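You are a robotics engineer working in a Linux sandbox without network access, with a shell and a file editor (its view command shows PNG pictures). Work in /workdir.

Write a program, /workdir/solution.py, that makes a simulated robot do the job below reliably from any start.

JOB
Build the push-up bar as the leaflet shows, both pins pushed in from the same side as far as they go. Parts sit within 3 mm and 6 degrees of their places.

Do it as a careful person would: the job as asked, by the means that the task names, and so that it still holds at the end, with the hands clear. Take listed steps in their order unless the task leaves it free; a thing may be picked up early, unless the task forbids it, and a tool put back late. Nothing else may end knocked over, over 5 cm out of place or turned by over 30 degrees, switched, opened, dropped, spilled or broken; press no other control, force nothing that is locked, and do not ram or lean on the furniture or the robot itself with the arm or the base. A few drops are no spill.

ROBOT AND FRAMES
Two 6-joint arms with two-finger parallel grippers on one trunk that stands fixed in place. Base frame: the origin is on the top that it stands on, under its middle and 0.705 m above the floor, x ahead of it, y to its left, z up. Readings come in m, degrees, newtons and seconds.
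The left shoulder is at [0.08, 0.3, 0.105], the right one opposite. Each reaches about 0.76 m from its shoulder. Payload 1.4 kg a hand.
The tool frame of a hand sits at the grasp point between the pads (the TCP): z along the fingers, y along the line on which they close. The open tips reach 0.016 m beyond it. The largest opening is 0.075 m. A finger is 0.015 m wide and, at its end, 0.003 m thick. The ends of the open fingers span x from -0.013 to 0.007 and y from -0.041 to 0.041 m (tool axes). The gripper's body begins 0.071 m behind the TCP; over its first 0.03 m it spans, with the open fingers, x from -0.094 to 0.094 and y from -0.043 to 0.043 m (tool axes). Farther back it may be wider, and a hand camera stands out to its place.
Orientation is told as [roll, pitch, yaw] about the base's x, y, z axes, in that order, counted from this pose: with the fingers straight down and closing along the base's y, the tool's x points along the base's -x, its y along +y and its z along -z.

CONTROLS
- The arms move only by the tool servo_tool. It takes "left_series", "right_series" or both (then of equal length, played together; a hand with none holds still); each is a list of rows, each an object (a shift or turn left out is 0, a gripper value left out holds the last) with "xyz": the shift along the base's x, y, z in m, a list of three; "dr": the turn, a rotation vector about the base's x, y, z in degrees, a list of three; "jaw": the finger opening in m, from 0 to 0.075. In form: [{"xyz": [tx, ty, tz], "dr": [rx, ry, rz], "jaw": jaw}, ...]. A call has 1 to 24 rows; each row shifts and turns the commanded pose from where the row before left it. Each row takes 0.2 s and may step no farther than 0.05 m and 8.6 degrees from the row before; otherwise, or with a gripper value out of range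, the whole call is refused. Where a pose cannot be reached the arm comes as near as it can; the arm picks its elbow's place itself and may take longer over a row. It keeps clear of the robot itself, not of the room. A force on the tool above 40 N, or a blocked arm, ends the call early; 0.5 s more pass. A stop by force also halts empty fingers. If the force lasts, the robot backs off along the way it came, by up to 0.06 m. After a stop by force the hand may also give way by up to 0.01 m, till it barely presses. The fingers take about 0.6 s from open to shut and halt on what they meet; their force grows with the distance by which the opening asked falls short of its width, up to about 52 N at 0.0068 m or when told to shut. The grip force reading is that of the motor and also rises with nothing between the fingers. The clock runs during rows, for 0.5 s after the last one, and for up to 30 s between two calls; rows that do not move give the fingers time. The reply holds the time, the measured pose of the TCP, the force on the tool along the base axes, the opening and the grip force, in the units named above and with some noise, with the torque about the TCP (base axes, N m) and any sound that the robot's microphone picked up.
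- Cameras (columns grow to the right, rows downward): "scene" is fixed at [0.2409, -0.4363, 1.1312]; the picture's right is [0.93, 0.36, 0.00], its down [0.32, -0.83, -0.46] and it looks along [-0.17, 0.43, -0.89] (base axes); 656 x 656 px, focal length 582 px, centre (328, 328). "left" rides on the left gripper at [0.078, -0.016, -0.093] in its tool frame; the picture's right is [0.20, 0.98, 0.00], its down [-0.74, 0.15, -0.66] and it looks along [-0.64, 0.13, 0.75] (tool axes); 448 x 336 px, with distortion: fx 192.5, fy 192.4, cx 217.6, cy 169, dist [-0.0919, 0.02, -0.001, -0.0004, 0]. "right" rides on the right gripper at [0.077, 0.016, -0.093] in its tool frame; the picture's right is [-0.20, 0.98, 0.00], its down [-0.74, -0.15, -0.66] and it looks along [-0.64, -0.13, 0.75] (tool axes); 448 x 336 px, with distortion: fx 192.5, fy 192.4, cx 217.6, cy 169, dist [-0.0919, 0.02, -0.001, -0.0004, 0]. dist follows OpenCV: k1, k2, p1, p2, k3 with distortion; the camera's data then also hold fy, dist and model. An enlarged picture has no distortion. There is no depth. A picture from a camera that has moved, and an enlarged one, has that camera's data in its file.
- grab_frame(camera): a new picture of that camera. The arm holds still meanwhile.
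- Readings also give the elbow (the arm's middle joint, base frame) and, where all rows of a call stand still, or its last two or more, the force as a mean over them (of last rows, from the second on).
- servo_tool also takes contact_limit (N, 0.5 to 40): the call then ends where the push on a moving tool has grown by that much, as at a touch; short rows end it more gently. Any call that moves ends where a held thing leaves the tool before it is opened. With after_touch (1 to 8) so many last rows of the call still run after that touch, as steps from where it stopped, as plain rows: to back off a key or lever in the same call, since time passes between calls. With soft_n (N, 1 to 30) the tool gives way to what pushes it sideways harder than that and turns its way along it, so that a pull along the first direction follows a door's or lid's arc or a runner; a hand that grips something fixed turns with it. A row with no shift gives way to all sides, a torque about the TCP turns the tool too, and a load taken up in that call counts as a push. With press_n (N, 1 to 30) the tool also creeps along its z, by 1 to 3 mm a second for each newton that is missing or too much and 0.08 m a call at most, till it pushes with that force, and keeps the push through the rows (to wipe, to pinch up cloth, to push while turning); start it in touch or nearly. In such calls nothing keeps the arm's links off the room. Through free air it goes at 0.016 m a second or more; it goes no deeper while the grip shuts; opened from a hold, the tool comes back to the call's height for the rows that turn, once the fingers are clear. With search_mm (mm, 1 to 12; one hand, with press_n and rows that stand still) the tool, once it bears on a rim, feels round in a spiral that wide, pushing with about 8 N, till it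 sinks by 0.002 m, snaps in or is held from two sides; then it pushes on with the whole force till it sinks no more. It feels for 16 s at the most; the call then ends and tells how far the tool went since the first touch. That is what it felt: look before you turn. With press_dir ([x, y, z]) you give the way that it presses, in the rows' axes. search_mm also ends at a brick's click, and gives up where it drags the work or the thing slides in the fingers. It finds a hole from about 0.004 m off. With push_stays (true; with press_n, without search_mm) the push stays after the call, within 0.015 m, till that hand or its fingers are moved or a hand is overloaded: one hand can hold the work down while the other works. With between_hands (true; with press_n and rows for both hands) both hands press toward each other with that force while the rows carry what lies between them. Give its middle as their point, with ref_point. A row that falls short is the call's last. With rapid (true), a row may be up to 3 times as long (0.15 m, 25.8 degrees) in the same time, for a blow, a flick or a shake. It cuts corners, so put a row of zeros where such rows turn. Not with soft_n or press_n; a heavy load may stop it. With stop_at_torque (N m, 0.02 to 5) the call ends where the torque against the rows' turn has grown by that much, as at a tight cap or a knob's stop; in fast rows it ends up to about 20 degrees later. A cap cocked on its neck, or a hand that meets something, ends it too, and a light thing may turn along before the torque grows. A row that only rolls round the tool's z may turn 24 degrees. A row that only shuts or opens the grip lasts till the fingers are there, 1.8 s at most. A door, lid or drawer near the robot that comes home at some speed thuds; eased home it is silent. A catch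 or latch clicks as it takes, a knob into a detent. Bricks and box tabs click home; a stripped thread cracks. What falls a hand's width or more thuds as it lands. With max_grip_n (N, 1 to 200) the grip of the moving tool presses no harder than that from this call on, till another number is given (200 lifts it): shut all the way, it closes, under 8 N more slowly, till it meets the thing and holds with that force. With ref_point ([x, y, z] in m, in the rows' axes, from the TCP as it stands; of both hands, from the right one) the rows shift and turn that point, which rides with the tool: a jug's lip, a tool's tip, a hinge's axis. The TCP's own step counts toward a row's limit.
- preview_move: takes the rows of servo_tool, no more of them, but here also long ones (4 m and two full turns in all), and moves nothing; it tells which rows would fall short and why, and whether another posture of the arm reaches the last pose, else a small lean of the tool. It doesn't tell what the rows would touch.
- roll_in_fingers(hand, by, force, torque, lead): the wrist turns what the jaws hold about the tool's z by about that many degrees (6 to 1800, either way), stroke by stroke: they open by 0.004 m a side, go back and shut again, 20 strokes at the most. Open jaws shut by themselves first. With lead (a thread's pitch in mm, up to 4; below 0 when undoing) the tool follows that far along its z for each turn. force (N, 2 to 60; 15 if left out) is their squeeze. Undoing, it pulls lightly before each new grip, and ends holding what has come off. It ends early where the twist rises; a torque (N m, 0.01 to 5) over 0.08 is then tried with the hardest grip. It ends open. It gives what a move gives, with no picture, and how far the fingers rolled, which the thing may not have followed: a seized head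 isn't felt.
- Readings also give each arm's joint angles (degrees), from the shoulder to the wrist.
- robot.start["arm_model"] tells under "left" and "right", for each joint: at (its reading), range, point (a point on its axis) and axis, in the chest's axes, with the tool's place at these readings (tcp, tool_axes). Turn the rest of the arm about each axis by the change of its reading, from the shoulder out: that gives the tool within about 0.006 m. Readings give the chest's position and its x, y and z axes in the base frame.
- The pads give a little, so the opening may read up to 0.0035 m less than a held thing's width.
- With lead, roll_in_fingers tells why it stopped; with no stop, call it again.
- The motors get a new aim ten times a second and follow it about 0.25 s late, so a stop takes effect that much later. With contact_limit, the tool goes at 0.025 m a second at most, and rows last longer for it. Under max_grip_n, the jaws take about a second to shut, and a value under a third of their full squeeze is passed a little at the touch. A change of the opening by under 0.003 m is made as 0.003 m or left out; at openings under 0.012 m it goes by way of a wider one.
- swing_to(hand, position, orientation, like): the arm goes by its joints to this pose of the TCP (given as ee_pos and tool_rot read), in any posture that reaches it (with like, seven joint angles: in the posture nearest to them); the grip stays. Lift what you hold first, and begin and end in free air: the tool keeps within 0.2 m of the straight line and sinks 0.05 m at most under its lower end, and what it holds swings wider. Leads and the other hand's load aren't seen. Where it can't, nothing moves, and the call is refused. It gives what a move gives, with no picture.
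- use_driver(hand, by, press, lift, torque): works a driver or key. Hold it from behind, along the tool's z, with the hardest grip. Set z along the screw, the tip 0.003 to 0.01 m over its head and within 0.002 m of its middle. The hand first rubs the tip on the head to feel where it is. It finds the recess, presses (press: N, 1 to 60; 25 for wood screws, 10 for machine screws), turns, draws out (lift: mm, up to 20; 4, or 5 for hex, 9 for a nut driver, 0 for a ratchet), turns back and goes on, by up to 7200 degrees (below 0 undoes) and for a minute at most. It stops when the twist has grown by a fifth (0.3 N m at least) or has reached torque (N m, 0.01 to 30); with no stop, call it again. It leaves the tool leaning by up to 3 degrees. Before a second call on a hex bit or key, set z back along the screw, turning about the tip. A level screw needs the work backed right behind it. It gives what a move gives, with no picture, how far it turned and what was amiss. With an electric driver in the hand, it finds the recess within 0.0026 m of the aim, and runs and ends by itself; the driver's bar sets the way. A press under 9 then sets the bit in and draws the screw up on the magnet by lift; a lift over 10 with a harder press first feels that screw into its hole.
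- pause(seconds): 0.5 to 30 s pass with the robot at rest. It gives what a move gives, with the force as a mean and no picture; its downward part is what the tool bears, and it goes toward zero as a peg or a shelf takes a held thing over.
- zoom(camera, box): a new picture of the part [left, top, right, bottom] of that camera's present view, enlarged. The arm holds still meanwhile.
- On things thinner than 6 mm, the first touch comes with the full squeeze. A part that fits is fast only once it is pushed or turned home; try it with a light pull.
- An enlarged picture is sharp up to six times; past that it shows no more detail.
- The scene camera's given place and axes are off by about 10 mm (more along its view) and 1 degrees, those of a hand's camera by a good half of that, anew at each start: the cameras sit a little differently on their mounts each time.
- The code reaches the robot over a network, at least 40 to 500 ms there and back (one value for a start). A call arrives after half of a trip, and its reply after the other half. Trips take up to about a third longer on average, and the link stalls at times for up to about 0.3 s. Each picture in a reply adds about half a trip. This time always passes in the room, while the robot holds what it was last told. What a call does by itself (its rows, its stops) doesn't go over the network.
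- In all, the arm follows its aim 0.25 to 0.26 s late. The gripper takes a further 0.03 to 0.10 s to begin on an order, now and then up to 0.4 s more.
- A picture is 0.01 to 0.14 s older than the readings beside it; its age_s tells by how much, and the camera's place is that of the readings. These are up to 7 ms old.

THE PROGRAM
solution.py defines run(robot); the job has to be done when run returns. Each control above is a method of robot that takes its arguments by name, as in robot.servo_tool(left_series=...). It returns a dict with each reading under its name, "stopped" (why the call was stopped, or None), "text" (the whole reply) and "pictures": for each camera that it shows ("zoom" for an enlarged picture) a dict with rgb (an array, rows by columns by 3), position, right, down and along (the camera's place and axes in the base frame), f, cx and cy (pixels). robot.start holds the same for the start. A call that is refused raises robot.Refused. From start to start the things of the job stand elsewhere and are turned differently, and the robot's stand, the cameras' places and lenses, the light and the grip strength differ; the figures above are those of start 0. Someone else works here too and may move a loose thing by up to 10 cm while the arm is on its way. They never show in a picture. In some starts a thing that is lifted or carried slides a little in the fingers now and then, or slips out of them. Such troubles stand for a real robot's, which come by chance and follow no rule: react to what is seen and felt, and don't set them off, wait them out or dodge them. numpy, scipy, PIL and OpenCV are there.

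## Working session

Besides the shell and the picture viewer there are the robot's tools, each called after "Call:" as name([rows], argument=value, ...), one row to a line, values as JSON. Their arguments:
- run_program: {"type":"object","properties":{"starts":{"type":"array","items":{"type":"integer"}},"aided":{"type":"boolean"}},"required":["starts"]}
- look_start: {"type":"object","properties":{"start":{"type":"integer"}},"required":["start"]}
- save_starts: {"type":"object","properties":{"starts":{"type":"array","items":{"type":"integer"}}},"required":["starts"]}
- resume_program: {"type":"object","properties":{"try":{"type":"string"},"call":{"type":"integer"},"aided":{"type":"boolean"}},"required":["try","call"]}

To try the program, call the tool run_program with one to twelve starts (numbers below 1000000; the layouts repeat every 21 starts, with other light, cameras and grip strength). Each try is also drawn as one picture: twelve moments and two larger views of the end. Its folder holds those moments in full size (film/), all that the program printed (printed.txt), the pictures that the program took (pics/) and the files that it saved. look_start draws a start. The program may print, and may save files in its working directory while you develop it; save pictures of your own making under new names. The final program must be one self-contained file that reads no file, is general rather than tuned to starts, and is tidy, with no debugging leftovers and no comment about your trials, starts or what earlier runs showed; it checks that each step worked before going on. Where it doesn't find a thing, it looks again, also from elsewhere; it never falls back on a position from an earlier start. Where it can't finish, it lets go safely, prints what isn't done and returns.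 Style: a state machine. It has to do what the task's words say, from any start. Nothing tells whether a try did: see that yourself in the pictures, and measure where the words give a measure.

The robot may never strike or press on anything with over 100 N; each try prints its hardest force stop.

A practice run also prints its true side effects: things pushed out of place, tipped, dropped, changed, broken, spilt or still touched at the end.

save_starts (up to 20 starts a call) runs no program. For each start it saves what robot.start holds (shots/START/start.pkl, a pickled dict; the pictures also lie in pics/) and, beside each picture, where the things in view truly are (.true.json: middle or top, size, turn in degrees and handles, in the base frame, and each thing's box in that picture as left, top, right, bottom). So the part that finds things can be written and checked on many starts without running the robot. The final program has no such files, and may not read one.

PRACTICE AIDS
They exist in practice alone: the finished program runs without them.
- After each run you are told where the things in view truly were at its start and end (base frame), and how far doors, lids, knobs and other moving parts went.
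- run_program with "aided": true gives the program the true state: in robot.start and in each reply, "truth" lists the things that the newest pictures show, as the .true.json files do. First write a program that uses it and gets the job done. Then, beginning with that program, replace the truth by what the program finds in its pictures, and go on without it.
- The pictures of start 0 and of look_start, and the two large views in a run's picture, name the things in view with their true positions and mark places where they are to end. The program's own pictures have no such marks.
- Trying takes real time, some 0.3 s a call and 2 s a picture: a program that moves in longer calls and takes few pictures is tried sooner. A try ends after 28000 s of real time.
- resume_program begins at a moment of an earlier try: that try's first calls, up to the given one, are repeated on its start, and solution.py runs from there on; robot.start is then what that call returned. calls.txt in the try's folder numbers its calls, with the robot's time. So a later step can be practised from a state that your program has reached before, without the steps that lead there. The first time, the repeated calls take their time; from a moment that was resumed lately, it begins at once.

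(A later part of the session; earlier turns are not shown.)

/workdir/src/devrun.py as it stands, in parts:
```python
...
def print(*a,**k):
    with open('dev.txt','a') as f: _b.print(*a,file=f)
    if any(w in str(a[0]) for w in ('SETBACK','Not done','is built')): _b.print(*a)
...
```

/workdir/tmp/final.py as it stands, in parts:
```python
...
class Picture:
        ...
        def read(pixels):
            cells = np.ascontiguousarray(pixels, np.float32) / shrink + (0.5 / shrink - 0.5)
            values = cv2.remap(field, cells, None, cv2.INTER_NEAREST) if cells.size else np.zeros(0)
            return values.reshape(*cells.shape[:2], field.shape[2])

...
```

Call:
run_program(starts=[20,43,45,46,49,50,51,52,53,54,55,56], aided=false)

```text
start 20: the program ran to its end; ended at 502 s after 337 calls; force stops 0; side effects: none; picture: runs/030_start20/film.png
truly, at the start (base frame, m): bar sole middle [0.184, -0.021, 0.012], turned 45.0 degrees; grip bar middle [0.446, 0.153, 0.022], turned 41.0 degrees; bar upright middle [0.294, 0.166, 0.063], turned 41.0 degrees; locking pin middle [0.404, 0.262, 0.041], turned 41.0 degrees; bar upright middle [0.347, 0.212, 0.063], turned 41.0 degrees; locking pin middle [0.453, 0.304, 0.041], turned 41.0 degrees; bar tray middle [0.41, 0.194, 0.014], turned 41.0 degrees; coffee pad middle [0.371, 0.513, 0.018], turned 135.0 degrees; coffee pad middle [0.371, 0.513, 0.006], turned 135.0 degrees; coffee mill middle [0.516, 0.502, 0.083], turned 45.0 degrees; coffee mill drawer middle [0.532, 0.486, 0.032], slid to 0.0 (shut 0.0, open 0.075); coffee mill crank middle [0.564, 0.549, 0.198], turned to 0.0 degrees (shut 0.0, open 360.0); coffee dripper middle [0.333, 0.626, 0.159], turned -55.0 degrees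; coffee carafe middle [0.335, 0.623, 0.058], turned -55.0 degrees; cup of coffee beans middle [0.544, 0.629, 0.035], turned 135.0 degrees
truly, at the end (base frame, m): bar sole middle [0.184, -0.021, 0.012], turned 45.0 degrees; grip bar middle [0.183, -0.021, 0.102], turned 45.0 degrees; bar upright middle [0.108, -0.095, 0.066], turned -135.0 degrees; locking pin middle [0.113, -0.099, 0.101], turned -135.0 degrees; bar upright middle [0.258, 0.053, 0.066], turned 45.0 degrees; locking pin middle [0.262, 0.049, 0.101], turned -135.0 degrees; coffee dripper middle [0.333, 0.626, 0.159], turned -55.0 degrees; coffee carafe middle [0.335, 0.623, 0.058], turned -55.0 degrees; coffee pad middle [0.371, 0.513, 0.018], turned 135.0 degrees; coffee pad middle [0.371, 0.513, 0.006], turned 135.0 degrees; coffee mill crank middle [0.564, 0.549, 0.198], turned to 0.0 degrees (shut 0.0, open 360.0); coffee mill middle [0.516, 0.502, 0.083], turned 45.0 degrees; coffee mill drawer middle [0.532, 0.486, 0.032], slid to 0.0 (shut 0.0, open 0.075)
truly, parts that move: coffee mill drawer slides from 0 (shut) to 75 (open) mm: 0 at the start, 0 to 0 on the way, 0 at the end; coffee mill crank turns from 0 (shut) to 360 (open) degrees: 0 at the start, 0 to 0 on the way, 0 at the end
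The push-up bar is built, with both pins pushed home from the same side.

start 43: the program ran to its end; ended at 603 s after 338 calls; force stops 0; side effects: none; picture: runs/030_start43/film.png
truly, at the start (base frame, m): bar sole middle [0.222, 0.054, 0.012], turned 63.0 degrees; grip bar middle [0.517, 0.225, 0.022], turned 41.0 degrees; bar upright middle [0.365, 0.239, 0.063], turned 41.0 degrees; locking pin middle [0.474, 0.334, 0.041], turned 41.0 degrees; bar upright middle [0.418, 0.285, 0.063], turned 41.0 degrees; locking pin middle [0.523, 0.377, 0.041], turned 41.0 degrees; bar tray middle [0.481, 0.267, 0.014], turned 41.0 degrees; coffee pad middle [0.442, 0.583, 0.018], turned 135.0 degrees; coffee pad middle [0.442, 0.583, 0.006], turned 135.0 degrees; coffee mill middle [0.587, 0.573, 0.083], turned 45.0 degrees; coffee mill drawer middle [0.603, 0.557, 0.032], slid to 0.0 (shut 0.0, open 0.075); coffee mill crank middle [0.634, 0.62, 0.198], turned to 0.0 degrees (shut 0.0, open 360.0); coffee carafe middle [0.406, 0.693, 0.058], turned -55.0 degrees
truly, at the end (base frame, m): bar sole middle [0.222, 0.054, 0.012], turned 63.0 degrees; grip bar middle [0.222, 0.055, 0.102], turned -117.0 degrees; bar upright middle [0.174, -0.039, 0.066], turned -117.0 degrees; locking pin middle [0.179, -0.041, 0.101], turned 63.0 degrees; bar upright middle [0.271, 0.147, 0.066], turned 63.0 degrees; locking pin middle [0.276, 0.144, 0.101], turned -117.0 degrees; coffee pad middle [0.442, 0.583, 0.018], turned 135.0 degrees; coffee carafe middle [0.406, 0.693, 0.058], turned -55.0 degrees; coffee pad middle [0.442, 0.583, 0.006], turned 135.0 degrees; coffee mill middle [0.587, 0.573, 0.083], turned 45.0 degrees; bar tray middle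 [0.481, 0.267, 0.014], turned 41.0 degrees; coffee mill crank middle [0.634, 0.62, 0.198], turned to 0.0 degrees (shut 0.0, open 360.0); coffee mill drawer middle [0.603, 0.557, 0.032], slid to 0.0 (shut 0.0, open 0.075)
truly, parts that move: coffee mill drawer slides from 0 (shut) to 75 (open) mm: 0 at the start, 0 to 0 on the way, 0 at the end; coffee mill crank turns from 0 (shut) to 360 (open) degrees: 0 at the start, 0 to 0 on the way, 0 at the end
The push-up bar is built, with both pins pushed home from the same side.

start 45: the program ran to its end; ended at 520 s after 289 calls; force stops 0; side effects: none; picture: runs/030_start45/film.png
truly, at the start (base frame, m): bar sole middle [0.211, -0.041, 0.012], turned 32.0 degrees; grip bar middle [0.455, 0.155, 0.022], turned 41.0 degrees; bar upright middle [0.304, 0.168, 0.063], turned 41.0 degrees; locking pin middle [0.413, 0.264, 0.041], turned 41.0 degrees; bar upright middle [0.356, 0.215, 0.063], turned 41.0 degrees; locking pin middle [0.461, 0.307, 0.041], turned 41.0 degrees; bar tray middle [0.419, 0.197, 0.014], turned 41.0 degrees; coffee pad middle [0.371, 0.513, 0.018], turned 135.0 degrees; coffee pad middle [0.371, 0.513, 0.006], turned 135.0 degrees; coffee mill middle [0.516, 0.502, 0.083], turned 45.0 degrees; coffee mill drawer middle [0.532, 0.486, 0.032], slid to 0.0 (shut 0.0, open 0.075); coffee mill crank middle [0.564, 0.549, 0.198], turned to 0.0 degrees (shut 0.0, open 360.0); coffee dripper middle [0.333, 0.626, 0.159], turned -55.0 degrees; coffee carafe middle [0.335, 0.623, 0.058], turned -55.0 degrees; cup of coffee beans middle [0.544, 0.629, 0.035], turned 135.0 degrees; mug middle [0.662, 0.583, 0.046], turned -75.0 degrees
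truly, at the end (base frame, m): bar sole middle [0.211, -0.041, 0.012], turned 32.0 degrees; grip bar middle [0.21, -0.04, 0.102], turned 32.0 degrees; bar upright middle [0.121, -0.096, 0.066], turned -148.0 degrees; locking pin middle [0.124, -0.102, 0.101], turned -148.0 degrees; bar upright middle [0.299, 0.015, 0.066], turned 32.0 degrees; locking pin middle [0.302, 0.01, 0.101], turned 32.0 degrees; coffee dripper middle [0.333, 0.626, 0.159], turned -55.0 degrees; coffee carafe middle [0.335, 0.623, 0.058], turned -55.0 degrees; coffee pad middle [0.371, 0.513, 0.018], turned 135.0 degrees; coffee pad middle [0.371, 0.513, 0.006], turned 135.0 degrees; coffee mill crank middle [0.564, 0.549, 0.198], turned to 0.0 degrees (shut 0.0, open 360.0); coffee mill middle [0.516, 0.502, 0.083], turned 45.0 degrees
truly, parts that move: coffee mill drawer slides from 0 (shut) to 75 (open) mm: 0 at the start, 0 to 0 on the way, 0 at the end; coffee mill crank turns from 0 (shut) to 360 (open) degrees: 0 at the start, 0 to 0 on the way, 0 at the end
The push-up bar is built, with both pins pushed home from the same side.

start 46: the program ran to its end; ended at 540 s after 354 calls; force stops 0; side effects: none; picture: runs/030_start46/film.png
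truly, at the start (base frame, m): bar sole middle [0.213, 0.004, 0.012], turned 47.0 degrees; grip bar middle [0.527, 0.225, 0.022], turned 38.0 degrees; bar upright middle [0.377, 0.246, 0.063], turned 38.0 degrees; locking pin middle [0.49, 0.336, 0.041], turned 38.0 degrees; bar upright middle [0.432, 0.29, 0.063], turned 38.0 degrees; locking pin middle [0.541, 0.377, 0.041], turned 38.0 degrees; bar tray middle [0.493, 0.268, 0.014], turned 38.0 degrees; coffee pad middle [0.442, 0.583, 0.018], turned 135.0 degrees; coffee pad middle [0.442, 0.583, 0.006], turned 135.0 degrees; coffee mill middle [0.587, 0.573, 0.083], turned 45.0 degrees; coffee mill drawer middle [0.603, 0.557, 0.032], slid to 0.0 (shut 0.0, open 0.075); coffee mill crank middle [0.634, 0.62, 0.198], turned to 0.0 degrees (shut 0.0, open 360.0); coffee dripper middle [0.404, 0.696, 0.159], turned -55.0 degrees; coffee carafe middle [0.406, 0.693, 0.058], turned -55.0 degrees
truly, at the end (base frame, m): bar sole middle [0.213, 0.004, 0.012], turned 47.0 degrees; grip bar middle [0.213, 0.004, 0.102], turned 47.0 degrees; bar upright middle [0.141, -0.073, 0.066], turned -133.0 degrees; locking pin middle [0.146, -0.077, 0.101], turned 47.0 degrees; bar upright middle [0.285, 0.081, 0.066], turned 47.0 degrees; locking pin middle [0.289, 0.076, 0.101], turned -133.0 degrees; coffee dripper middle [0.404, 0.696, 0.159], turned -55.0 degrees; coffee pad middle [0.442, 0.583, 0.018], turned 135.0 degrees; coffee carafe middle [0.406, 0.693, 0.058], turned -55.0 degrees; coffee pad middle [0.442, 0.583, 0.006], turned 135.0 degrees; coffee mill middle [0.587, 0.573, 0.083], turned 45.0 degrees; bar tray middle [0.493, 0.269, 0.014], turned 38.0 degrees; coffee mill crank middle [0.634, 0.62, 0.198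], turned to 0.0 degrees (shut 0.0, open 360.0); coffee mill drawer middle [0.603, 0.557, 0.032], slid to 0.0 (shut 0.0, open 0.075)
truly, parts that move: coffee mill drawer slides from 0 (shut) to 75 (open) mm: 0 at the start, 0 to 0 on the way, 0 at the end; coffee mill crank turns from 0 (shut) to 360 (open) degrees: 0 at the start, 0 to 0 on the way, 0 at the end
The push-up bar is built, with both pins pushed home from the same side.

start 49: the program ran to its end; ended at 562 s after 326 calls; force stops 0; side effects: none; picture: runs/030_start49/film.png
truly, at the start (base frame, m): bar sole middle [0.209, -0.015, 0.012], turned 64.0 degrees; grip bar middle [0.478, 0.191, 0.022], turned 35.0 degrees; bar upright middle [0.329, 0.221, 0.063], turned 36.0 degrees; locking pin middle [0.448, 0.304, 0.041], turned 35.0 degrees; bar upright middle [0.387, 0.261, 0.063], turned 35.0 degrees; locking pin middle [0.502, 0.341, 0.041], turned 35.0 degrees; coffee dripper middle [0.368, 0.661, 0.159], turned -55.0 degrees; coffee carafe middle [0.37, 0.658, 0.058], turned -55.0 degrees; coffee pad middle [0.407, 0.548, 0.018], turned 135.0 degrees; coffee pad middle [0.407, 0.548, 0.006], turned 135.0 degrees; coffee mill middle [0.552, 0.537, 0.083], turned 45.0 degrees; coffee mill drawer middle [0.567, 0.522, 0.032], slid to 0.0 (shut 0.0, open 0.075); bar tray middle [0.447, 0.236, 0.014], turned 35.0 degrees; cup of coffee beans middle [0.58, 0.665, 0.035], turned 135.0 degrees
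truly, at the end (base frame, m): bar sole middle [0.209, -0.015, 0.012], turned 64.0 degrees; grip bar middle [0.208, -0.015, 0.102], turned -116.0 degrees; bar upright middle [0.162, -0.109, 0.066], turned -116.0 degrees; locking pin middle [0.167, -0.112, 0.101], turned -116.0 degrees; bar upright middle [0.255, 0.079, 0.066], turned 64.0 degrees; locking pin middle [0.26, 0.077, 0.101], turned -116.0 degrees; coffee dripper middle [0.368, 0.661, 0.159], turned -55.0 degrees; coffee carafe middle [0.37, 0.658, 0.058], turned -55.0 degrees; coffee pad middle [0.407, 0.548, 0.018], turned 135.0 degrees; coffee pad middle [0.407, 0.548, 0.006], turned 135.0 degrees; coffee mill middle [0.552, 0.537, 0.083], turned 45.0 degrees; coffee mill drawer middle [0.567, 0.522, 0.032], slid to 0.0 (shut 0.0, open 0.075); bar tray middle [0.447, 0.236, 0.014], turned 35.0 degrees
truly, parts that move: coffee mill drawer slides from 0 (shut) to 75 (open) mm: 0 at the start, 0 to 0 on the way, 0 at the end; coffee mill crank turns from 0 (shut) to 360 (open) degrees: 0 at the start, 0 to 0 on the way, 0 at the end
The push-up bar is built, with both pins pushed home from the same side.

start 50: the program ran to its end; ended at 505 s after 317 calls; force stops 0; side effects: none; picture: runs/030_start50/film.png
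truly, at the start (base frame, m): bar sole middle [0.253, 0.051, 0.012], turned 22.0 degrees; grip bar middle [0.527, 0.228, 0.022], turned 44.0 degrees; bar upright middle [0.375, 0.234, 0.063], turned 44.0 degrees; locking pin middle [0.479, 0.335, 0.041], turned 44.0 degrees; bar upright middle [0.425, 0.283, 0.063], turned 43.0 degrees; locking pin middle [0.526, 0.38, 0.041], turned 44.0 degrees; bar tray middle [0.489, 0.267, 0.014], turned 44.0 degrees; coffee pad middle [0.442, 0.583, 0.018], turned 135.0 degrees; coffee pad middle [0.442, 0.583, 0.006], turned 135.0 degrees; coffee mill middle [0.587, 0.573, 0.083], turned 45.0 degrees; coffee mill drawer middle [0.603, 0.557, 0.032], slid to 0.0 (shut 0.0, open 0.075); coffee mill crank middle [0.634, 0.62, 0.198], turned to 0.0 degrees (shut 0.0, open 360.0); coffee carafe middle [0.406, 0.693, 0.058], turned -55.0 degrees
truly, at the end (base frame, m): bar sole middle [0.253, 0.051, 0.012], turned 22.0 degrees; grip bar middle [0.252, 0.051, 0.102], turned 22.0 degrees; bar upright middle [0.156, 0.011, 0.066], turned 23.0 degrees; locking pin middle [0.158, 0.005, 0.101], turned -157.0 degrees; bar upright middle [0.35, 0.091, 0.066], turned 22.0 degrees; locking pin middle [0.352, 0.086, 0.101], turned 22.0 degrees; coffee pad middle [0.442, 0.583, 0.018], turned 135.0 degrees; coffee carafe middle [0.406, 0.693, 0.058], turned -55.0 degrees; coffee pad middle [0.442, 0.583, 0.006], turned 135.0 degrees; coffee mill middle [0.587, 0.573, 0.083], turned 45.0 degrees; bar tray middle [0.489, 0.267, 0.014], turned 44.0 degrees; coffee mill crank middle [0.634, 0.62, 0.198], turned to 0.0 degrees (shut 0.0, open 360.0); coffee mill drawer middle [0.603, 0.557, 0.032], slid to 0.0 (shut 0.0, open 0.075)
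truly, parts that move: coffee mill drawer slides from 0 (shut) to 75 (open) mm: 0 at the start, 0 to 0 on the way, 0 at the end; coffee mill crank turns from 0 (shut) to 360 (open) degrees: 0 at the start, 0 to 0 on the way, 0 at the end
The push-up bar is built, with both pins pushed home from the same side.

start 51: the program ran to its end; ended at 695 s after 376 calls; force stops 0; side effects: none; picture: runs/030_start51/film.png
truly, at the start (base frame, m): bar sole middle [0.169, -0.046, 0.012], turned 48.0 degrees; grip bar middle [0.441, 0.153, 0.022], turned 35.0 degrees; bar upright middle [0.292, 0.184, 0.063], turned 35.0 degrees; locking pin middle [0.411, 0.267, 0.041], turned 35.0 degrees; bar upright middle [0.35, 0.224, 0.063], turned 35.0 degrees; locking pin middle [0.465, 0.304, 0.041], turned 35.0 degrees; bar tray middle [0.41, 0.199, 0.014], turned 35.0 degrees; coffee pad middle [0.371, 0.513, 0.018], turned 135.0 degrees; coffee pad middle [0.371, 0.513, 0.006], turned 135.0 degrees; coffee mill middle [0.516, 0.502, 0.083], turned 45.0 degrees; coffee mill drawer middle [0.532, 0.486, 0.032], slid to 0.0 (shut 0.0, open 0.075); coffee mill crank middle [0.564, 0.549, 0.198], turned to 0.0 degrees (shut 0.0, open 360.0); coffee dripper middle [0.333, 0.626, 0.159], turned -55.0 degrees; coffee carafe middle [0.335, 0.623, 0.058], turned -55.0 degrees; cup of coffee beans middle [0.544, 0.629, 0.035], turned 135.0 degrees; mug middle [0.662, 0.583, 0.046], turned -75.0 degrees
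truly, at the end (base frame, m): bar sole middle [0.169, -0.046, 0.012], turned 48.0 degrees; grip bar middle [0.169, -0.046, 0.102], turned -132.0 degrees; bar upright middle [0.098, -0.124, 0.066], turned 48.0 degrees; locking pin middle [0.103, -0.129, 0.101], turned 48.0 degrees; bar upright middle [0.239, 0.032, 0.066], turned 49.0 degrees; locking pin middle [0.244, 0.028, 0.101], turned -131.0 degrees; coffee dripper middle [0.333, 0.626, 0.159], turned -55.0 degrees; coffee carafe middle [0.335, 0.623, 0.058], turned -55.0 degrees; coffee pad middle [0.371, 0.513, 0.018], turned 135.0 degrees; coffee pad middle [0.371, 0.513, 0.006], turned 135.0 degrees; coffee mill crank middle [0.564, 0.549, 0.198], turned to 0.0 degrees (shut 0.0, open 360.0); coffee mill middle [0.516, 0.502, 0.083], turned 45.0 degrees; coffee mill drawer middle [0.532, 0.486, 0.032], slid to 0.0 (shut 0.0, open 0.075); cup of coffee beans middle [0.544, 0.629, 0.035], turned 135.0 degrees; bar tray middle [0.41, 0.199, 0.014], turned 35.0 degrees
truly, parts that move: coffee mill drawer slides from 0 (shut) to 75 (open) mm: 0 at the start, 0 to 0 on the way, 0 at the end; coffee mill crank turns from 0 (shut) to 360 (open) degrees: 0 at the start, 0 to 0 on the way, 0 at the end
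The push-up bar is built, with both pins pushed home from the same side.

start 52: the program ran to its end; ended at 570 s after 357 calls; force stops 0; side effects: none; picture: runs/030_start52/film.png
truly, at the start (base frame, m): bar sole middle [0.2, 0.026, 0.012], turned 45.0 degrees; grip bar middle [0.514, 0.241, 0.022], turned 48.0 degrees; bar upright middle [0.362, 0.238, 0.063], turned 48.0 degrees; locking pin middle [0.46, 0.345, 0.041], turned 48.0 degrees; bar upright middle [0.409, 0.289, 0.063], turned 48.0 degrees; locking pin middle [0.504, 0.393, 0.041], turned 48.0 degrees; bar tray middle [0.474, 0.278, 0.014], turned 48.0 degrees; coffee pad middle [0.442, 0.583, 0.018], turned 135.0 degrees; coffee pad middle [0.442, 0.583, 0.006], turned 135.0 degrees; coffee mill middle [0.587, 0.573, 0.083], turned 45.0 degrees; coffee mill drawer middle [0.603, 0.557, 0.032], slid to 0.0 (shut 0.0, open 0.075); coffee mill crank middle [0.634, 0.62, 0.198], turned to 0.0 degrees (shut 0.0, open 360.0); coffee dripper middle [0.404, 0.696, 0.159], turned -55.0 degrees; coffee carafe middle [0.406, 0.693, 0.058], turned -55.0 degrees
truly, at the end (base frame, m): bar sole middle [0.2, 0.026, 0.012], turned 45.0 degrees; grip bar middle [0.2, 0.027, 0.102], turned 45.0 degrees; bar upright middle [0.125, -0.048, 0.066], turned -135.0 degrees; locking pin middle [0.13, -0.052, 0.101], turned -135.0 degrees; bar upright middle [0.273, 0.101, 0.066], turned 45.0 degrees; locking pin middle [0.278, 0.096, 0.101], turned -136.0 degrees; coffee dripper middle [0.404, 0.696, 0.159], turned -55.0 degrees; coffee pad middle [0.442, 0.583, 0.018], turned 135.0 degrees; coffee carafe middle [0.406, 0.693, 0.058], turned -55.0 degrees; coffee pad middle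 [0.442, 0.583, 0.006], turned 135.0 degrees; bar tray middle [0.473, 0.278, 0.014], turned 48.0 degrees; coffee mill middle [0.587, 0.573, 0.083], turned 45.0 degrees; coffee mill crank middle [0.634, 0.62, 0.198], turned to 0.0 degrees (shut 0.0, open 360.0); coffee mill drawer middle [0.603, 0.557, 0.032], slid to 0.0 (shut 0.0, open 0.075)
truly, parts that move: coffee mill drawer slides from 0 (shut) to 75 (open) mm: 0 at the start, 0 to 0 on the way, 0 at the end; coffee mill crank turns from 0 (shut) to 360 (open) degrees: 0 at the start, 0 to 0 on the way, 0 at the end
The push-up bar is built, with both pins pushed home from the same side.

start 53: the program ran to its end; ended at 886 s after 470 calls; force stops 0; side effects: none; picture: runs/030_start53/film.png
truly, at the start (base frame, m): bar sole middle [0.193, -0.008, 0.012], turned 36.0 degrees; grip bar middle [0.482, 0.188, 0.022], turned 42.0 degrees; bar upright middle [0.33, 0.199, 0.063], turned 42.0 degrees; locking pin middle [0.437, 0.296, 0.041], turned 42.0 degrees; bar upright middle [0.382, 0.246, 0.063], turned 42.0 degrees; locking pin middle [0.486, 0.34, 0.041], turned 42.0 degrees; bar tray middle [0.445, 0.229, 0.014], turned 42.0 degrees; coffee pad middle [0.407, 0.548, 0.018], turned 135.0 degrees; coffee pad middle [0.407, 0.548, 0.006], turned 135.0 degrees; coffee mill middle [0.552, 0.537, 0.083], turned 45.0 degrees; coffee mill drawer middle [0.567, 0.522, 0.032], slid to 0.0 (shut 0.0, open 0.075); coffee mill crank middle [0.599, 0.585, 0.198], turned to 0.0 degrees (shut 0.0, open 360.0); coffee dripper middle [0.368, 0.661, 0.159], turned -55.0 degrees; coffee carafe middle [0.37, 0.658, 0.058], turned -55.0 degrees; cup of coffee beans middle [0.58,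 0.665, 0.035], turned 135.0 degrees
truly, at the end (base frame, m): bar sole middle [0.193, -0.008, 0.012], turned 36.0 degrees; grip bar middle [0.193, -0.007, 0.102], turned 36.0 degrees; bar upright middle [0.108, -0.069, 0.066], turned -144.0 degrees; locking pin middle [0.112, -0.074, 0.101], turned -144.0 degrees; bar upright middle [0.278, 0.054, 0.066], turned 36.0 degrees; locking pin middle [0.281, 0.049, 0.101], turned 35.0 degrees; coffee dripper middle [0.368, 0.661, 0.159], turned -55.0 degrees; coffee carafe middle [0.37, 0.658, 0.058], turned -55.0 degrees; coffee pad middle [0.407, 0.548, 0.018], turned 135.0 degrees; coffee pad middle [0.407, 0.548, 0.006], turned 135.0 degrees; coffee mill middle [0.552, 0.537, 0.083], turned 45.0 degrees; coffee mill crank middle [0.599, 0.585, 0.198], turned to 0.0 degrees (shut 0.0, open 360.0); coffee mill drawer middle [0.567, 0.522, 0.032], slid to 0.0 (shut 0.0, open 0.075); bar tray middle [0.445, 0.229, 0.014], turned 42.0 degrees; cup of coffee beans middle [0.58, 0.665, 0.035], turned 135.0 degrees
truly, parts that move: coffee mill drawer slides from 0 (shut) to 75 (open) mm: 0 at the start, 0 to 0 on the way, 0 at the end; coffee mill crank turns from 0 (shut) to 360 (open) degrees: 0 at the start, 0 to 0 on the way, 0 at the end
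The push-up bar is built, with both pins pushed home from the same side.

start 54: the program ran to its end; ended at 638 s after 335 calls; force stops 0; side effects: none; picture: runs/030_start54/film.png
truly, at the start (base frame, m): bar sole middle [0.167, -0.064, 0.012], turned 63.0 degrees; grip bar middle [0.436, 0.167, 0.022], turned 34.0 degrees; bar upright middle [0.288, 0.198, 0.063], turned 34.0 degrees; locking pin middle [0.407, 0.28, 0.041], turned 34.0 degrees; bar upright middle [0.345, 0.238, 0.063], turned 34.0 degrees; locking pin middle [0.461, 0.317, 0.041], turned 34.0 degrees; bar tray middle [0.405, 0.212, 0.014], turned 34.0 degrees; coffee pad middle [0.371, 0.513, 0.018], turned 135.0 degrees; coffee mill middle [0.516, 0.502, 0.083], turned 45.0 degrees; coffee pad middle [0.371, 0.513, 0.006], turned 135.0 degrees; coffee mill drawer middle [0.532, 0.486, 0.032], slid to 0.0 (shut 0.0, open 0.075); coffee mill crank middle [0.564, 0.549, 0.198], turned to 0.0 degrees (shut 0.0, open 360.0); coffee dripper middle [0.333, 0.626, 0.159], turned -55.0 degrees; coffee carafe middle [0.335, 0.623, 0.058], turned -55.0 degrees; cup of coffee beans middle [0.544, 0.629, 0.035], turned 135.0 degrees
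truly, at the end (base frame, m): bar sole middle [0.167, -0.064, 0.012], turned 63.0 degrees; grip bar middle [0.166, -0.065, 0.102], turned -117.0 degrees; bar upright middle [0.118, -0.158, 0.066], turned -117.0 degrees; locking pin middle [0.124, -0.161, 0.101], turned 63.0 degrees; bar upright middle [0.215, 0.029, 0.066], turned -116.0 degrees; locking pin middle [0.22, 0.026, 0.101], turned -116.0 degrees; coffee dripper middle [0.333, 0.626, 0.159], turned -55.0 degrees; coffee carafe middle [0.335, 0.623, 0.058], turned -55.0 degrees; coffee pad middle [0.371, 0.513, 0.018], turned 135.0 degrees; coffee pad middle [0.371, 0.513, 0.006], turned 135.0 degrees; coffee mill crank middle [0.564, 0.549, 0.198], turned to 0.0 degrees (shut 0.0, open 360.0); coffee mill middle [0.516, 0.502, 0.083], turned 45.0 degrees; coffee mill drawer middle [0.532, 0.486, 0.032], slid to 0.0 (shut 0.0, open 0.075)
truly, parts that move: coffee mill drawer slides from 0 (shut) to 75 (open) mm: 0 at the start, 0 to 0 on the way, 0 at the end; coffee mill crank turns from 0 (shut) to 360 (open) degrees: 0 at the start, 0 to 0 on the way, 0 at the end
The push-up bar is built, with both pins pushed home from the same side.

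start 55: the program ran to its end; ended at 616 s after 415 calls; force stops 0; side effects: none; picture: runs/030_start55/film.png
truly, at the start (base frame, m): bar sole middle [0.166, -0.083, 0.012], turned 72.0 degrees; grip bar middle [0.436, 0.143, 0.022], turned 26.0 degrees; bar upright middle [0.293, 0.195, 0.063], turned 26.0 degrees; locking pin middle [0.423, 0.259, 0.041], turned 26.0 degrees; bar upright middle [0.356, 0.226, 0.063], turned 26.0 degrees; locking pin middle [0.482, 0.288, 0.041], turned 26.0 degrees; bar tray middle [0.412, 0.192, 0.014], turned 26.0 degrees; coffee pad middle [0.371, 0.513, 0.018], turned 135.0 degrees; coffee pad middle [0.371, 0.513, 0.006], turned 135.0 degrees; coffee mill middle [0.516, 0.502, 0.083], turned 45.0 degrees; coffee mill crank middle [0.564, 0.549, 0.198], turned to 0.0 degrees (shut 0.0, open 360.0); coffee carafe middle [0.335, 0.623, 0.058], turned -55.0 degrees; cup of coffee beans middle [0.544, 0.629, 0.035], turned 135.0 degrees
truly, at the end (base frame, m): bar sole middle [0.166, -0.083, 0.012], turned 72.0 degrees; grip bar middle [0.166, -0.082, 0.102], turned -108.0 degrees; bar upright middle [0.133, -0.182, 0.066], turned -108.0 degrees; locking pin middle [0.139, -0.184, 0.101], turned -108.0 degrees; bar upright middle [0.199, 0.017, 0.066], turned -108.0 degrees; locking pin middle [0.204, 0.015, 0.101], turned -108.0 degrees; coffee carafe middle [0.335, 0.623, 0.058], turned -55.0 degrees; coffee pad middle [0.371, 0.513, 0.018], turned 135.0 degrees; coffee pad middle [0.371, 0.513, 0.006], turned 135.0 degrees; coffee mill crank middle [0.564, 0.549, 0.198], turned to 0.0 degrees (shut 0.0, open 360.0); coffee mill middle [0.516, 0.502, 0.083], turned 45.0 degrees; cup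 of coffee beans middle [0.544, 0.629, 0.035], turned 135.0 degrees; bar tray middle [0.412, 0.192, 0.014], turned 26.0 degrees
truly, parts that move: coffee mill crank turns from 0 (shut) to 360 (open) degrees: 0 at the start, 0 to 0 on the way, 0 at the end; coffee mill drawer slides from 0 (shut) to 75 (open) mm: 0 at the start, 0 to 0 on the way, 0 at the end
The push-up bar is built, with both pins pushed home from the same side.

start 56: the program ran to its end; ended at 638 s after 331 calls; force stops 0; side effects: none; picture: runs/030_start56/film.png
truly, at the start (base frame, m): bar sole middle [0.247, 0.038, 0.012], turned 24.0 degrees; grip bar middle [0.51, 0.231, 0.022], turned 41.0 degrees; bar upright middle [0.359, 0.246, 0.063], turned 41.0 degrees; locking pin middle [0.469, 0.341, 0.041], turned 41.0 degrees; bar upright middle [0.412, 0.292, 0.063], turned 41.0 degrees; locking pin middle [0.518, 0.383, 0.041], turned 41.0 degrees; bar tray middle [0.474, 0.273, 0.014], turned 41.0 degrees; coffee pad middle [0.442, 0.583, 0.018], turned 135.0 degrees; coffee pad middle [0.442, 0.583, 0.006], turned 135.0 degrees; coffee mill middle [0.587, 0.573, 0.083], turned 45.0 degrees; coffee mill drawer middle [0.603, 0.557, 0.032], slid to 0.0 (shut 0.0, open 0.075); coffee mill crank middle [0.634, 0.62, 0.198], turned to 0.0 degrees (shut 0.0, open 360.0); coffee dripper middle [0.404, 0.696, 0.159], turned -55.0 degrees; coffee carafe middle [0.406, 0.693, 0.058], turned -55.0 degrees
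truly, at the end (base frame, m): bar sole middle [0.247, 0.038, 0.012], turned 24.0 degrees; grip bar middle [0.247, 0.038, 0.102], turned 24.0 degrees; bar upright middle [0.151, -0.005, 0.066], turned 25.0 degrees; locking pin middle [0.154, -0.011, 0.101], turned -155.0 degrees; bar upright middle [0.342, 0.082, 0.066], turned 24.0 degrees; locking pin middle [0.345, 0.076, 0.101], turned 24.0 degrees; coffee dripper middle [0.404, 0.696, 0.159], turned -55.0 degrees; coffee pad middle [0.442, 0.583, 0.018], turned 135.0 degrees; coffee carafe middle [0.406, 0.693, 0.058], turned -55.0 degrees; coffee pad middle [0.442, 0.583, 0.006], turned 135.0 degrees; coffee mill middle [0.587, 0.573, 0.083], turned 45.0 degrees; bar tray middle [0.474, 0.273, 0.014], turned 41.0 degrees; coffee mill crank middle [0.634, 0.62, 0.198], turned to 0.0 degrees (shut 0.0, open 360.0); coffee mill drawer middle [0.603, 0.557, 0.032], slid to 0.0 (shut 0.0, open 0.075)
truly, parts that move: coffee mill drawer slides from 0 (shut) to 75 (open) mm: 0 at the start, 0 to 0 on the way, 0 at the end; coffee mill crank turns from 0 (shut) to 360 (open) degrees: 0 at the start, 0 to 0 on the way, 0 at the end
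The push-up bar is built, with both pins pushed home from the same side.
```

```bash
cd /workdir; for d in runs/030_*; do echo $d $(tail -1 $d/calls.txt) $(cat $d/printed.txt); done
```

```text
runs/030_start20 337 501.9 s zoom The push-up bar is built, with both pins pushed home from the same side.
runs/030_start43 338 602.8 s zoom The push-up bar is built, with both pins pushed home from the same side.
runs/030_start45 289 519.6 s zoom The push-up bar is built, with both pins pushed home from the same side.
runs/030_start46 354 539.7 s zoom The push-up bar is built, with both pins pushed home from the same side.
runs/030_start49 326 561.4 s zoom The push-up bar is built, with both pins pushed home from the same side.
runs/030_start50 317 505.3 s zoom The push-up bar is built, with both pins pushed home from the same side.
runs/030_start51 376 695.2 s zoom The push-up bar is built, with both pins pushed home from the same side.
runs/030_start52 357 570.0 s zoom The push-up bar is built, with both pins pushed home from the same side.
runs/030_start53 470 885.4 s zoom The push-up bar is built, with both pins pushed home from the same side.
runs/030_start54 335 637.3 s zoom The push-up bar is built, with both pins pushed home from the same side.
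runs/030_start55 415 616.2 s zoom The push-up bar is built, with both pins pushed home from the same side.
runs/030_start56 331 637.9 s zoom The push-up bar is built, with both pins pushed home from the same side.
```

```bash
cd /workdir; cat > tmp/v30.py <<'E'
import numpy as np
R={20:((.184,-.021,45),(.183,-.021,.102),[(.108,-.095,.113,-.099),(.258,.053,.262,.049)]),
43:((.222,.054,63),(.222,.055,.102),[(.174,-.039,.179,-.041),(.271,.147,.276,.144)]),
45:((.211,-.041,32),(.21,-.04,.102),[(.121,-.096,.124,-.102),(.299,.015,.302,.01)]),
46:((.213,.004,47),(.213,.004,.102),[(.141,-.073,.146,-.077),(.285,.081,.289,.076)]),
49:((.209,-.015,64),(.208,-.015,.102),[(.162,-.109,.167,-.112),(.255,.079,.26,.077)]),
50:((.253,.051,22),(.252,.051,.102),[(.156,.011,.158,.005),(.35,.091,.352,.086)]),
51:((.169,-.046,48),(.169,-.046,.102),[(.098,-.124,.103,-.129),(.239,.032,.244,.028)]),
52:((.2,.026,45),(.2,.027,.102),[(.125,-.048,.13,-.052),(.273,.101,.278,.096)]),
53:((.193,-.008,36),(.193,-.007,.102),[(.108,-.069,.112,-.074),(.278,.054,.281,.049)]),
54:((.167,-.064,63),(.166,-.065,.102),[(.118,-.158,.124,-.161),(.215,.029,.22,.026)]),
55:((.166,-.083,72),(.166,-.082,.102),[(.133,-.182,.139,-.184),(.199,.017,.204,.015)]),
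56:((.247,.038,24),(.247,.038,.102),[(.151,-.005,.154,-.011),(.342,.082,.345,.076)])}
for k,(s,b,ps) in R.items():
    a=np.radians(s[2]); ex=np.array([np.cos(a),np.sin(a)]); ey=np.array([-ex[1],ex[0]])
    print(k,'bar off',(1000*np.array([(np.array(b[:2])-s[:2])@e for e in(ex,ey)])).round(1),'pins along hole (home = -6.0)',[round(1000*float((np.array(p[2:])-p[:2])@ey),1) for p in ps],'surveys',open('runs/030_start%d/calls.txt'%k).read().count('grab_frame'))
E
python tmp/v30.py; for k in 20 43 45 46 49 50 51 52 53 54 55 56; do ls runs/030_start$k/pics/*_scene.png | tail -1; done > tmp/l.txt; python - <<'E'
import cv2,numpy as np,glob
ims=[]
for k in (20,43,45,46,49,50,51,52,53,54,55,56):
    f=sorted(glob.glob('/workdir/runs/030_start%d/pics/*_scene.png'%k))[-1]
    zs=sorted(glob.glob('/workdir/runs/030_start%d/pics/*_zoom.png'%k)); z=[x for x in zs if x>f]
    im=cv2.resize(cv2.imread(z[0]),(450,450),interpolation=cv2.INTER_AREA); cv2.putText(im,str(k),(6,24),0,.8,(0,255,0),2); ims.append(im)
cv2.imwrite('/workdir/tmp/g.png',np.vstack([np.hstack(ims[k:k+4]) for k in (0,4,8)]))
E
```

```text
20 bar off [-0.7  0.7] pins along hole (home = -6.0) [-6.4, -5.7] surveys 3
43 bar off [0.9 0.5] pins along hole (home = -6.0) [-5.4, -5.8] surveys 3
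45 bar off [-0.3  1.4] pins along hole (home = -6.0) [-6.7, -5.8] surveys 3
46 bar off [0. 0.] pins along hole (home = -6.0) [-6.4, -6.3] surveys 4
49 bar off [-0.4  0.9] pins along hole (home = -6.0) [-5.8, -5.4] surveys 3
50 bar off [-0.9  0.4] pins along hole (home = -6.0) [-6.3, -5.4] surveys 3
51 bar off [0. 0.] pins along hole (home = -6.0) [-7.1, -6.4] surveys 4
52 bar off [0.7 0.7] pins along hole (home = -6.0) [-6.4, -7.1] surveys 3
53 bar off [0.6 0.8] pins along hole (home = -6.0) [-6.4, -5.8] surveys 6
54 bar off [-1.3  0.4] pins along hole (home = -6.0) [-6.7, -5.8] surveys 3
55 bar off [1.  0.3] pins along hole (home = -6.0) [-6.3, -5.4] surveys 5
56 bar off [0. 0.] pins along hole (home = -6.0) [-6.7, -6.7] surveys 3
```

View /workdir/tmp/g.png

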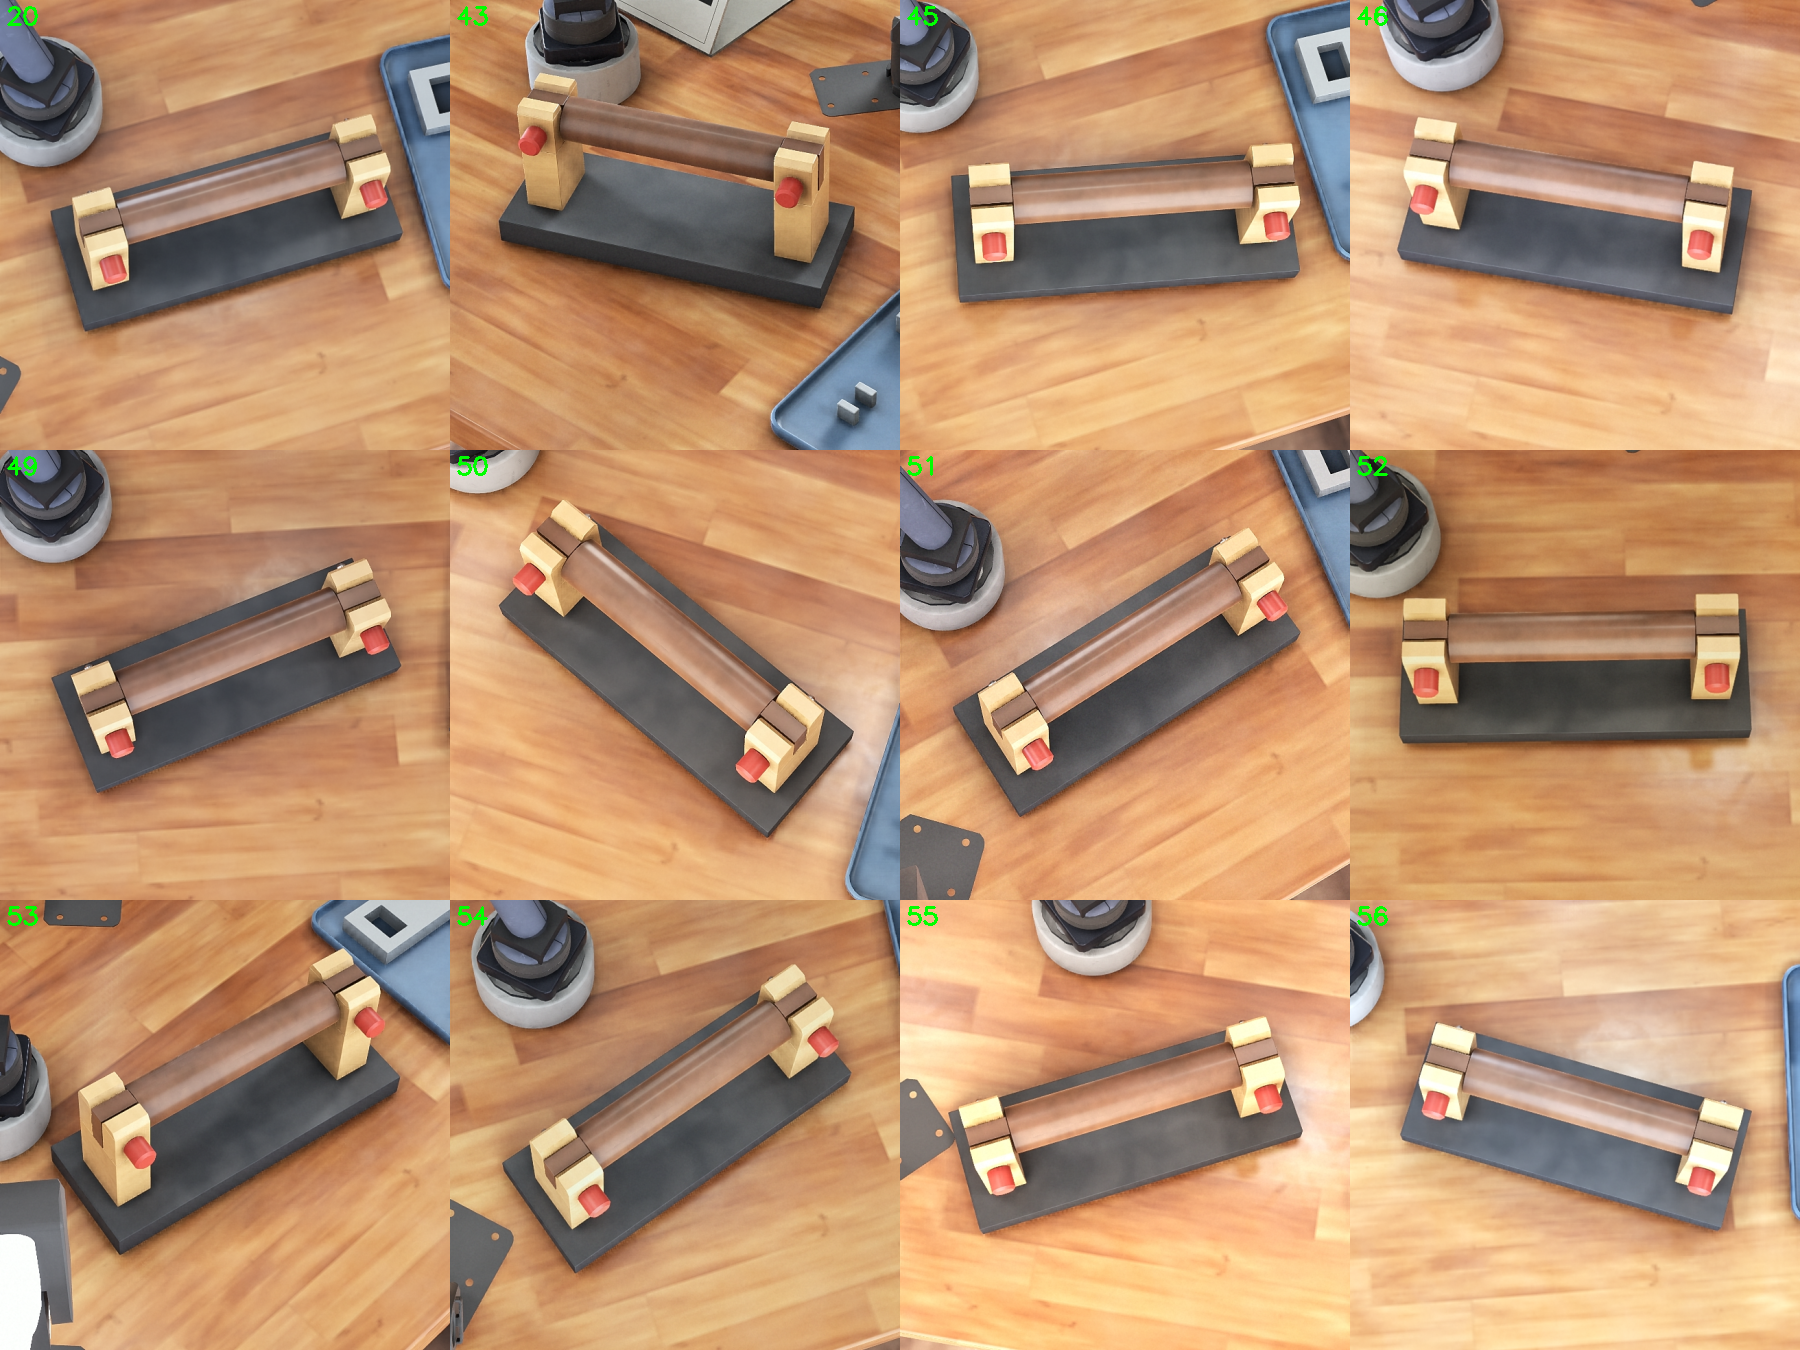

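View /workdir/runs/030_start53/film.png

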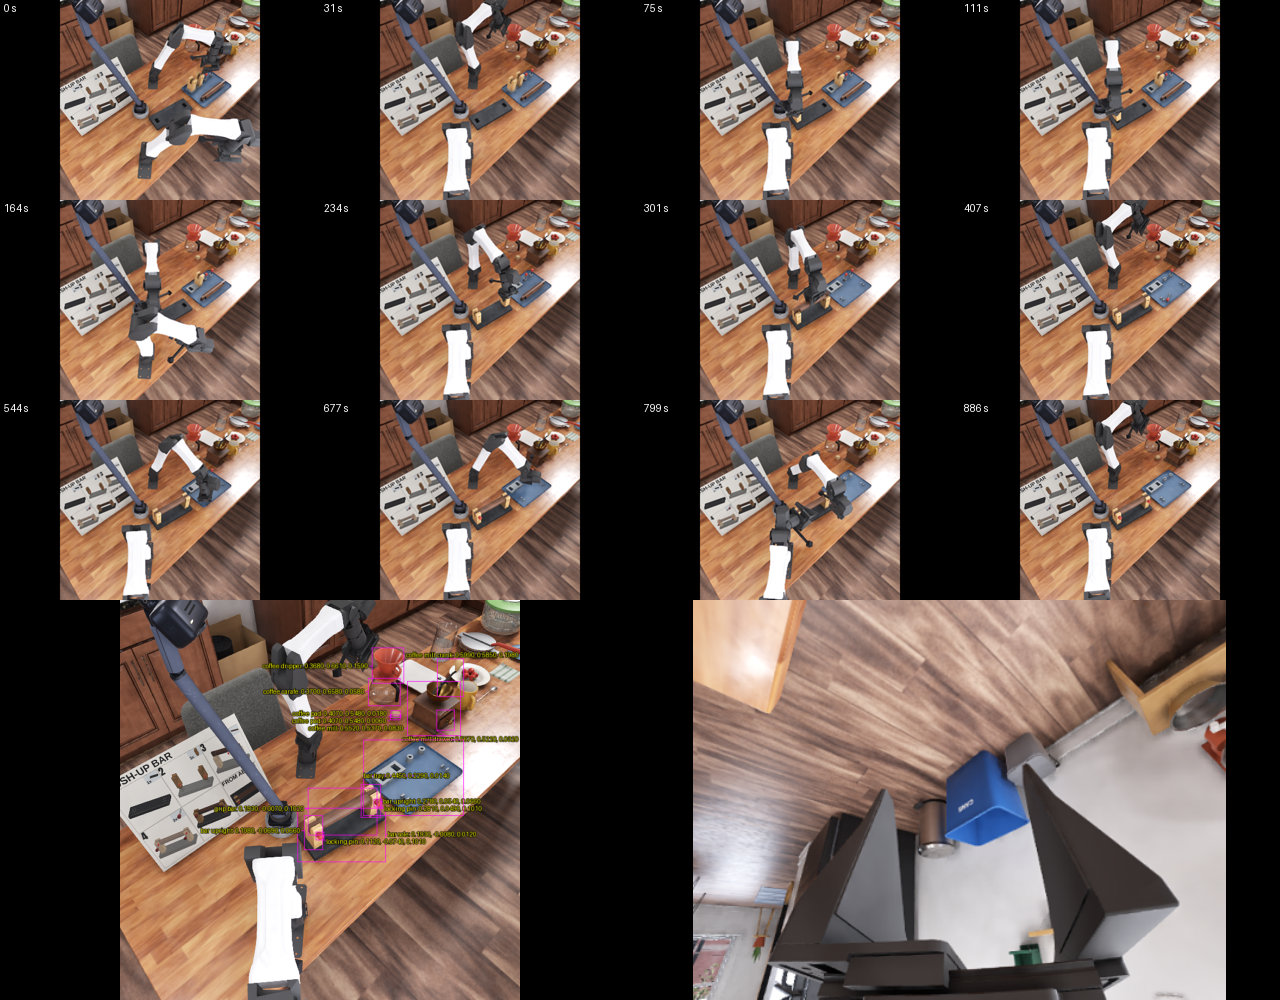

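```bash
cd /workdir; cmp solution.py runs/030_start20/solution.py && echo same; wc -l solution.py; ls runs | tail -15; for k in 46 51 53 55; do echo == $k; ls runs/030_start$k; cat runs/030_start$k/printed.txt | head; ls runs/030_start$k/pics | grep -c png; ls runs/030_start$k/pics | grep scene.png; done
```

```text
same
2368 solution.py
027_start124
028_start115
029_start115
030_start20
030_start43
030_start45
030_start46
030_start49
030_start50
030_start51
030_start52
030_start53
030_start54
030_start55
030_start56
== 46
calls.txt
film
film.png
pics
printed.txt
solution.py
The push-up bar is built, with both pins pushed home from the same side.
200
000_scene.png
011_scene.png
012_scene.png
311_scene.png
390_scene.png
== 51
calls.txt
film
film.png
pics
printed.txt
solution.py
The push-up bar is built, with both pins pushed home from the same side.
204
000_scene.png
011_scene.png
012_scene.png
050_scene.png
412_scene.png
== 53
calls.txt
film
film.png
pics
printed.txt
solution.py
The push-up bar is built, with both pins pushed home from the same side.
254
000_scene.png
012_scene.png
013_scene.png
263_scene.png
293_scene.png
317_scene.png
512_scene.png
== 55
calls.txt
film
film.png
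pics
printed.txt
solution.py
The push-up bar is built, with both pins pushed home from the same side.
231
000_scene.png
011_scene.png
012_scene.png
250_scene.png
370_scene.png
453_scene.png
```

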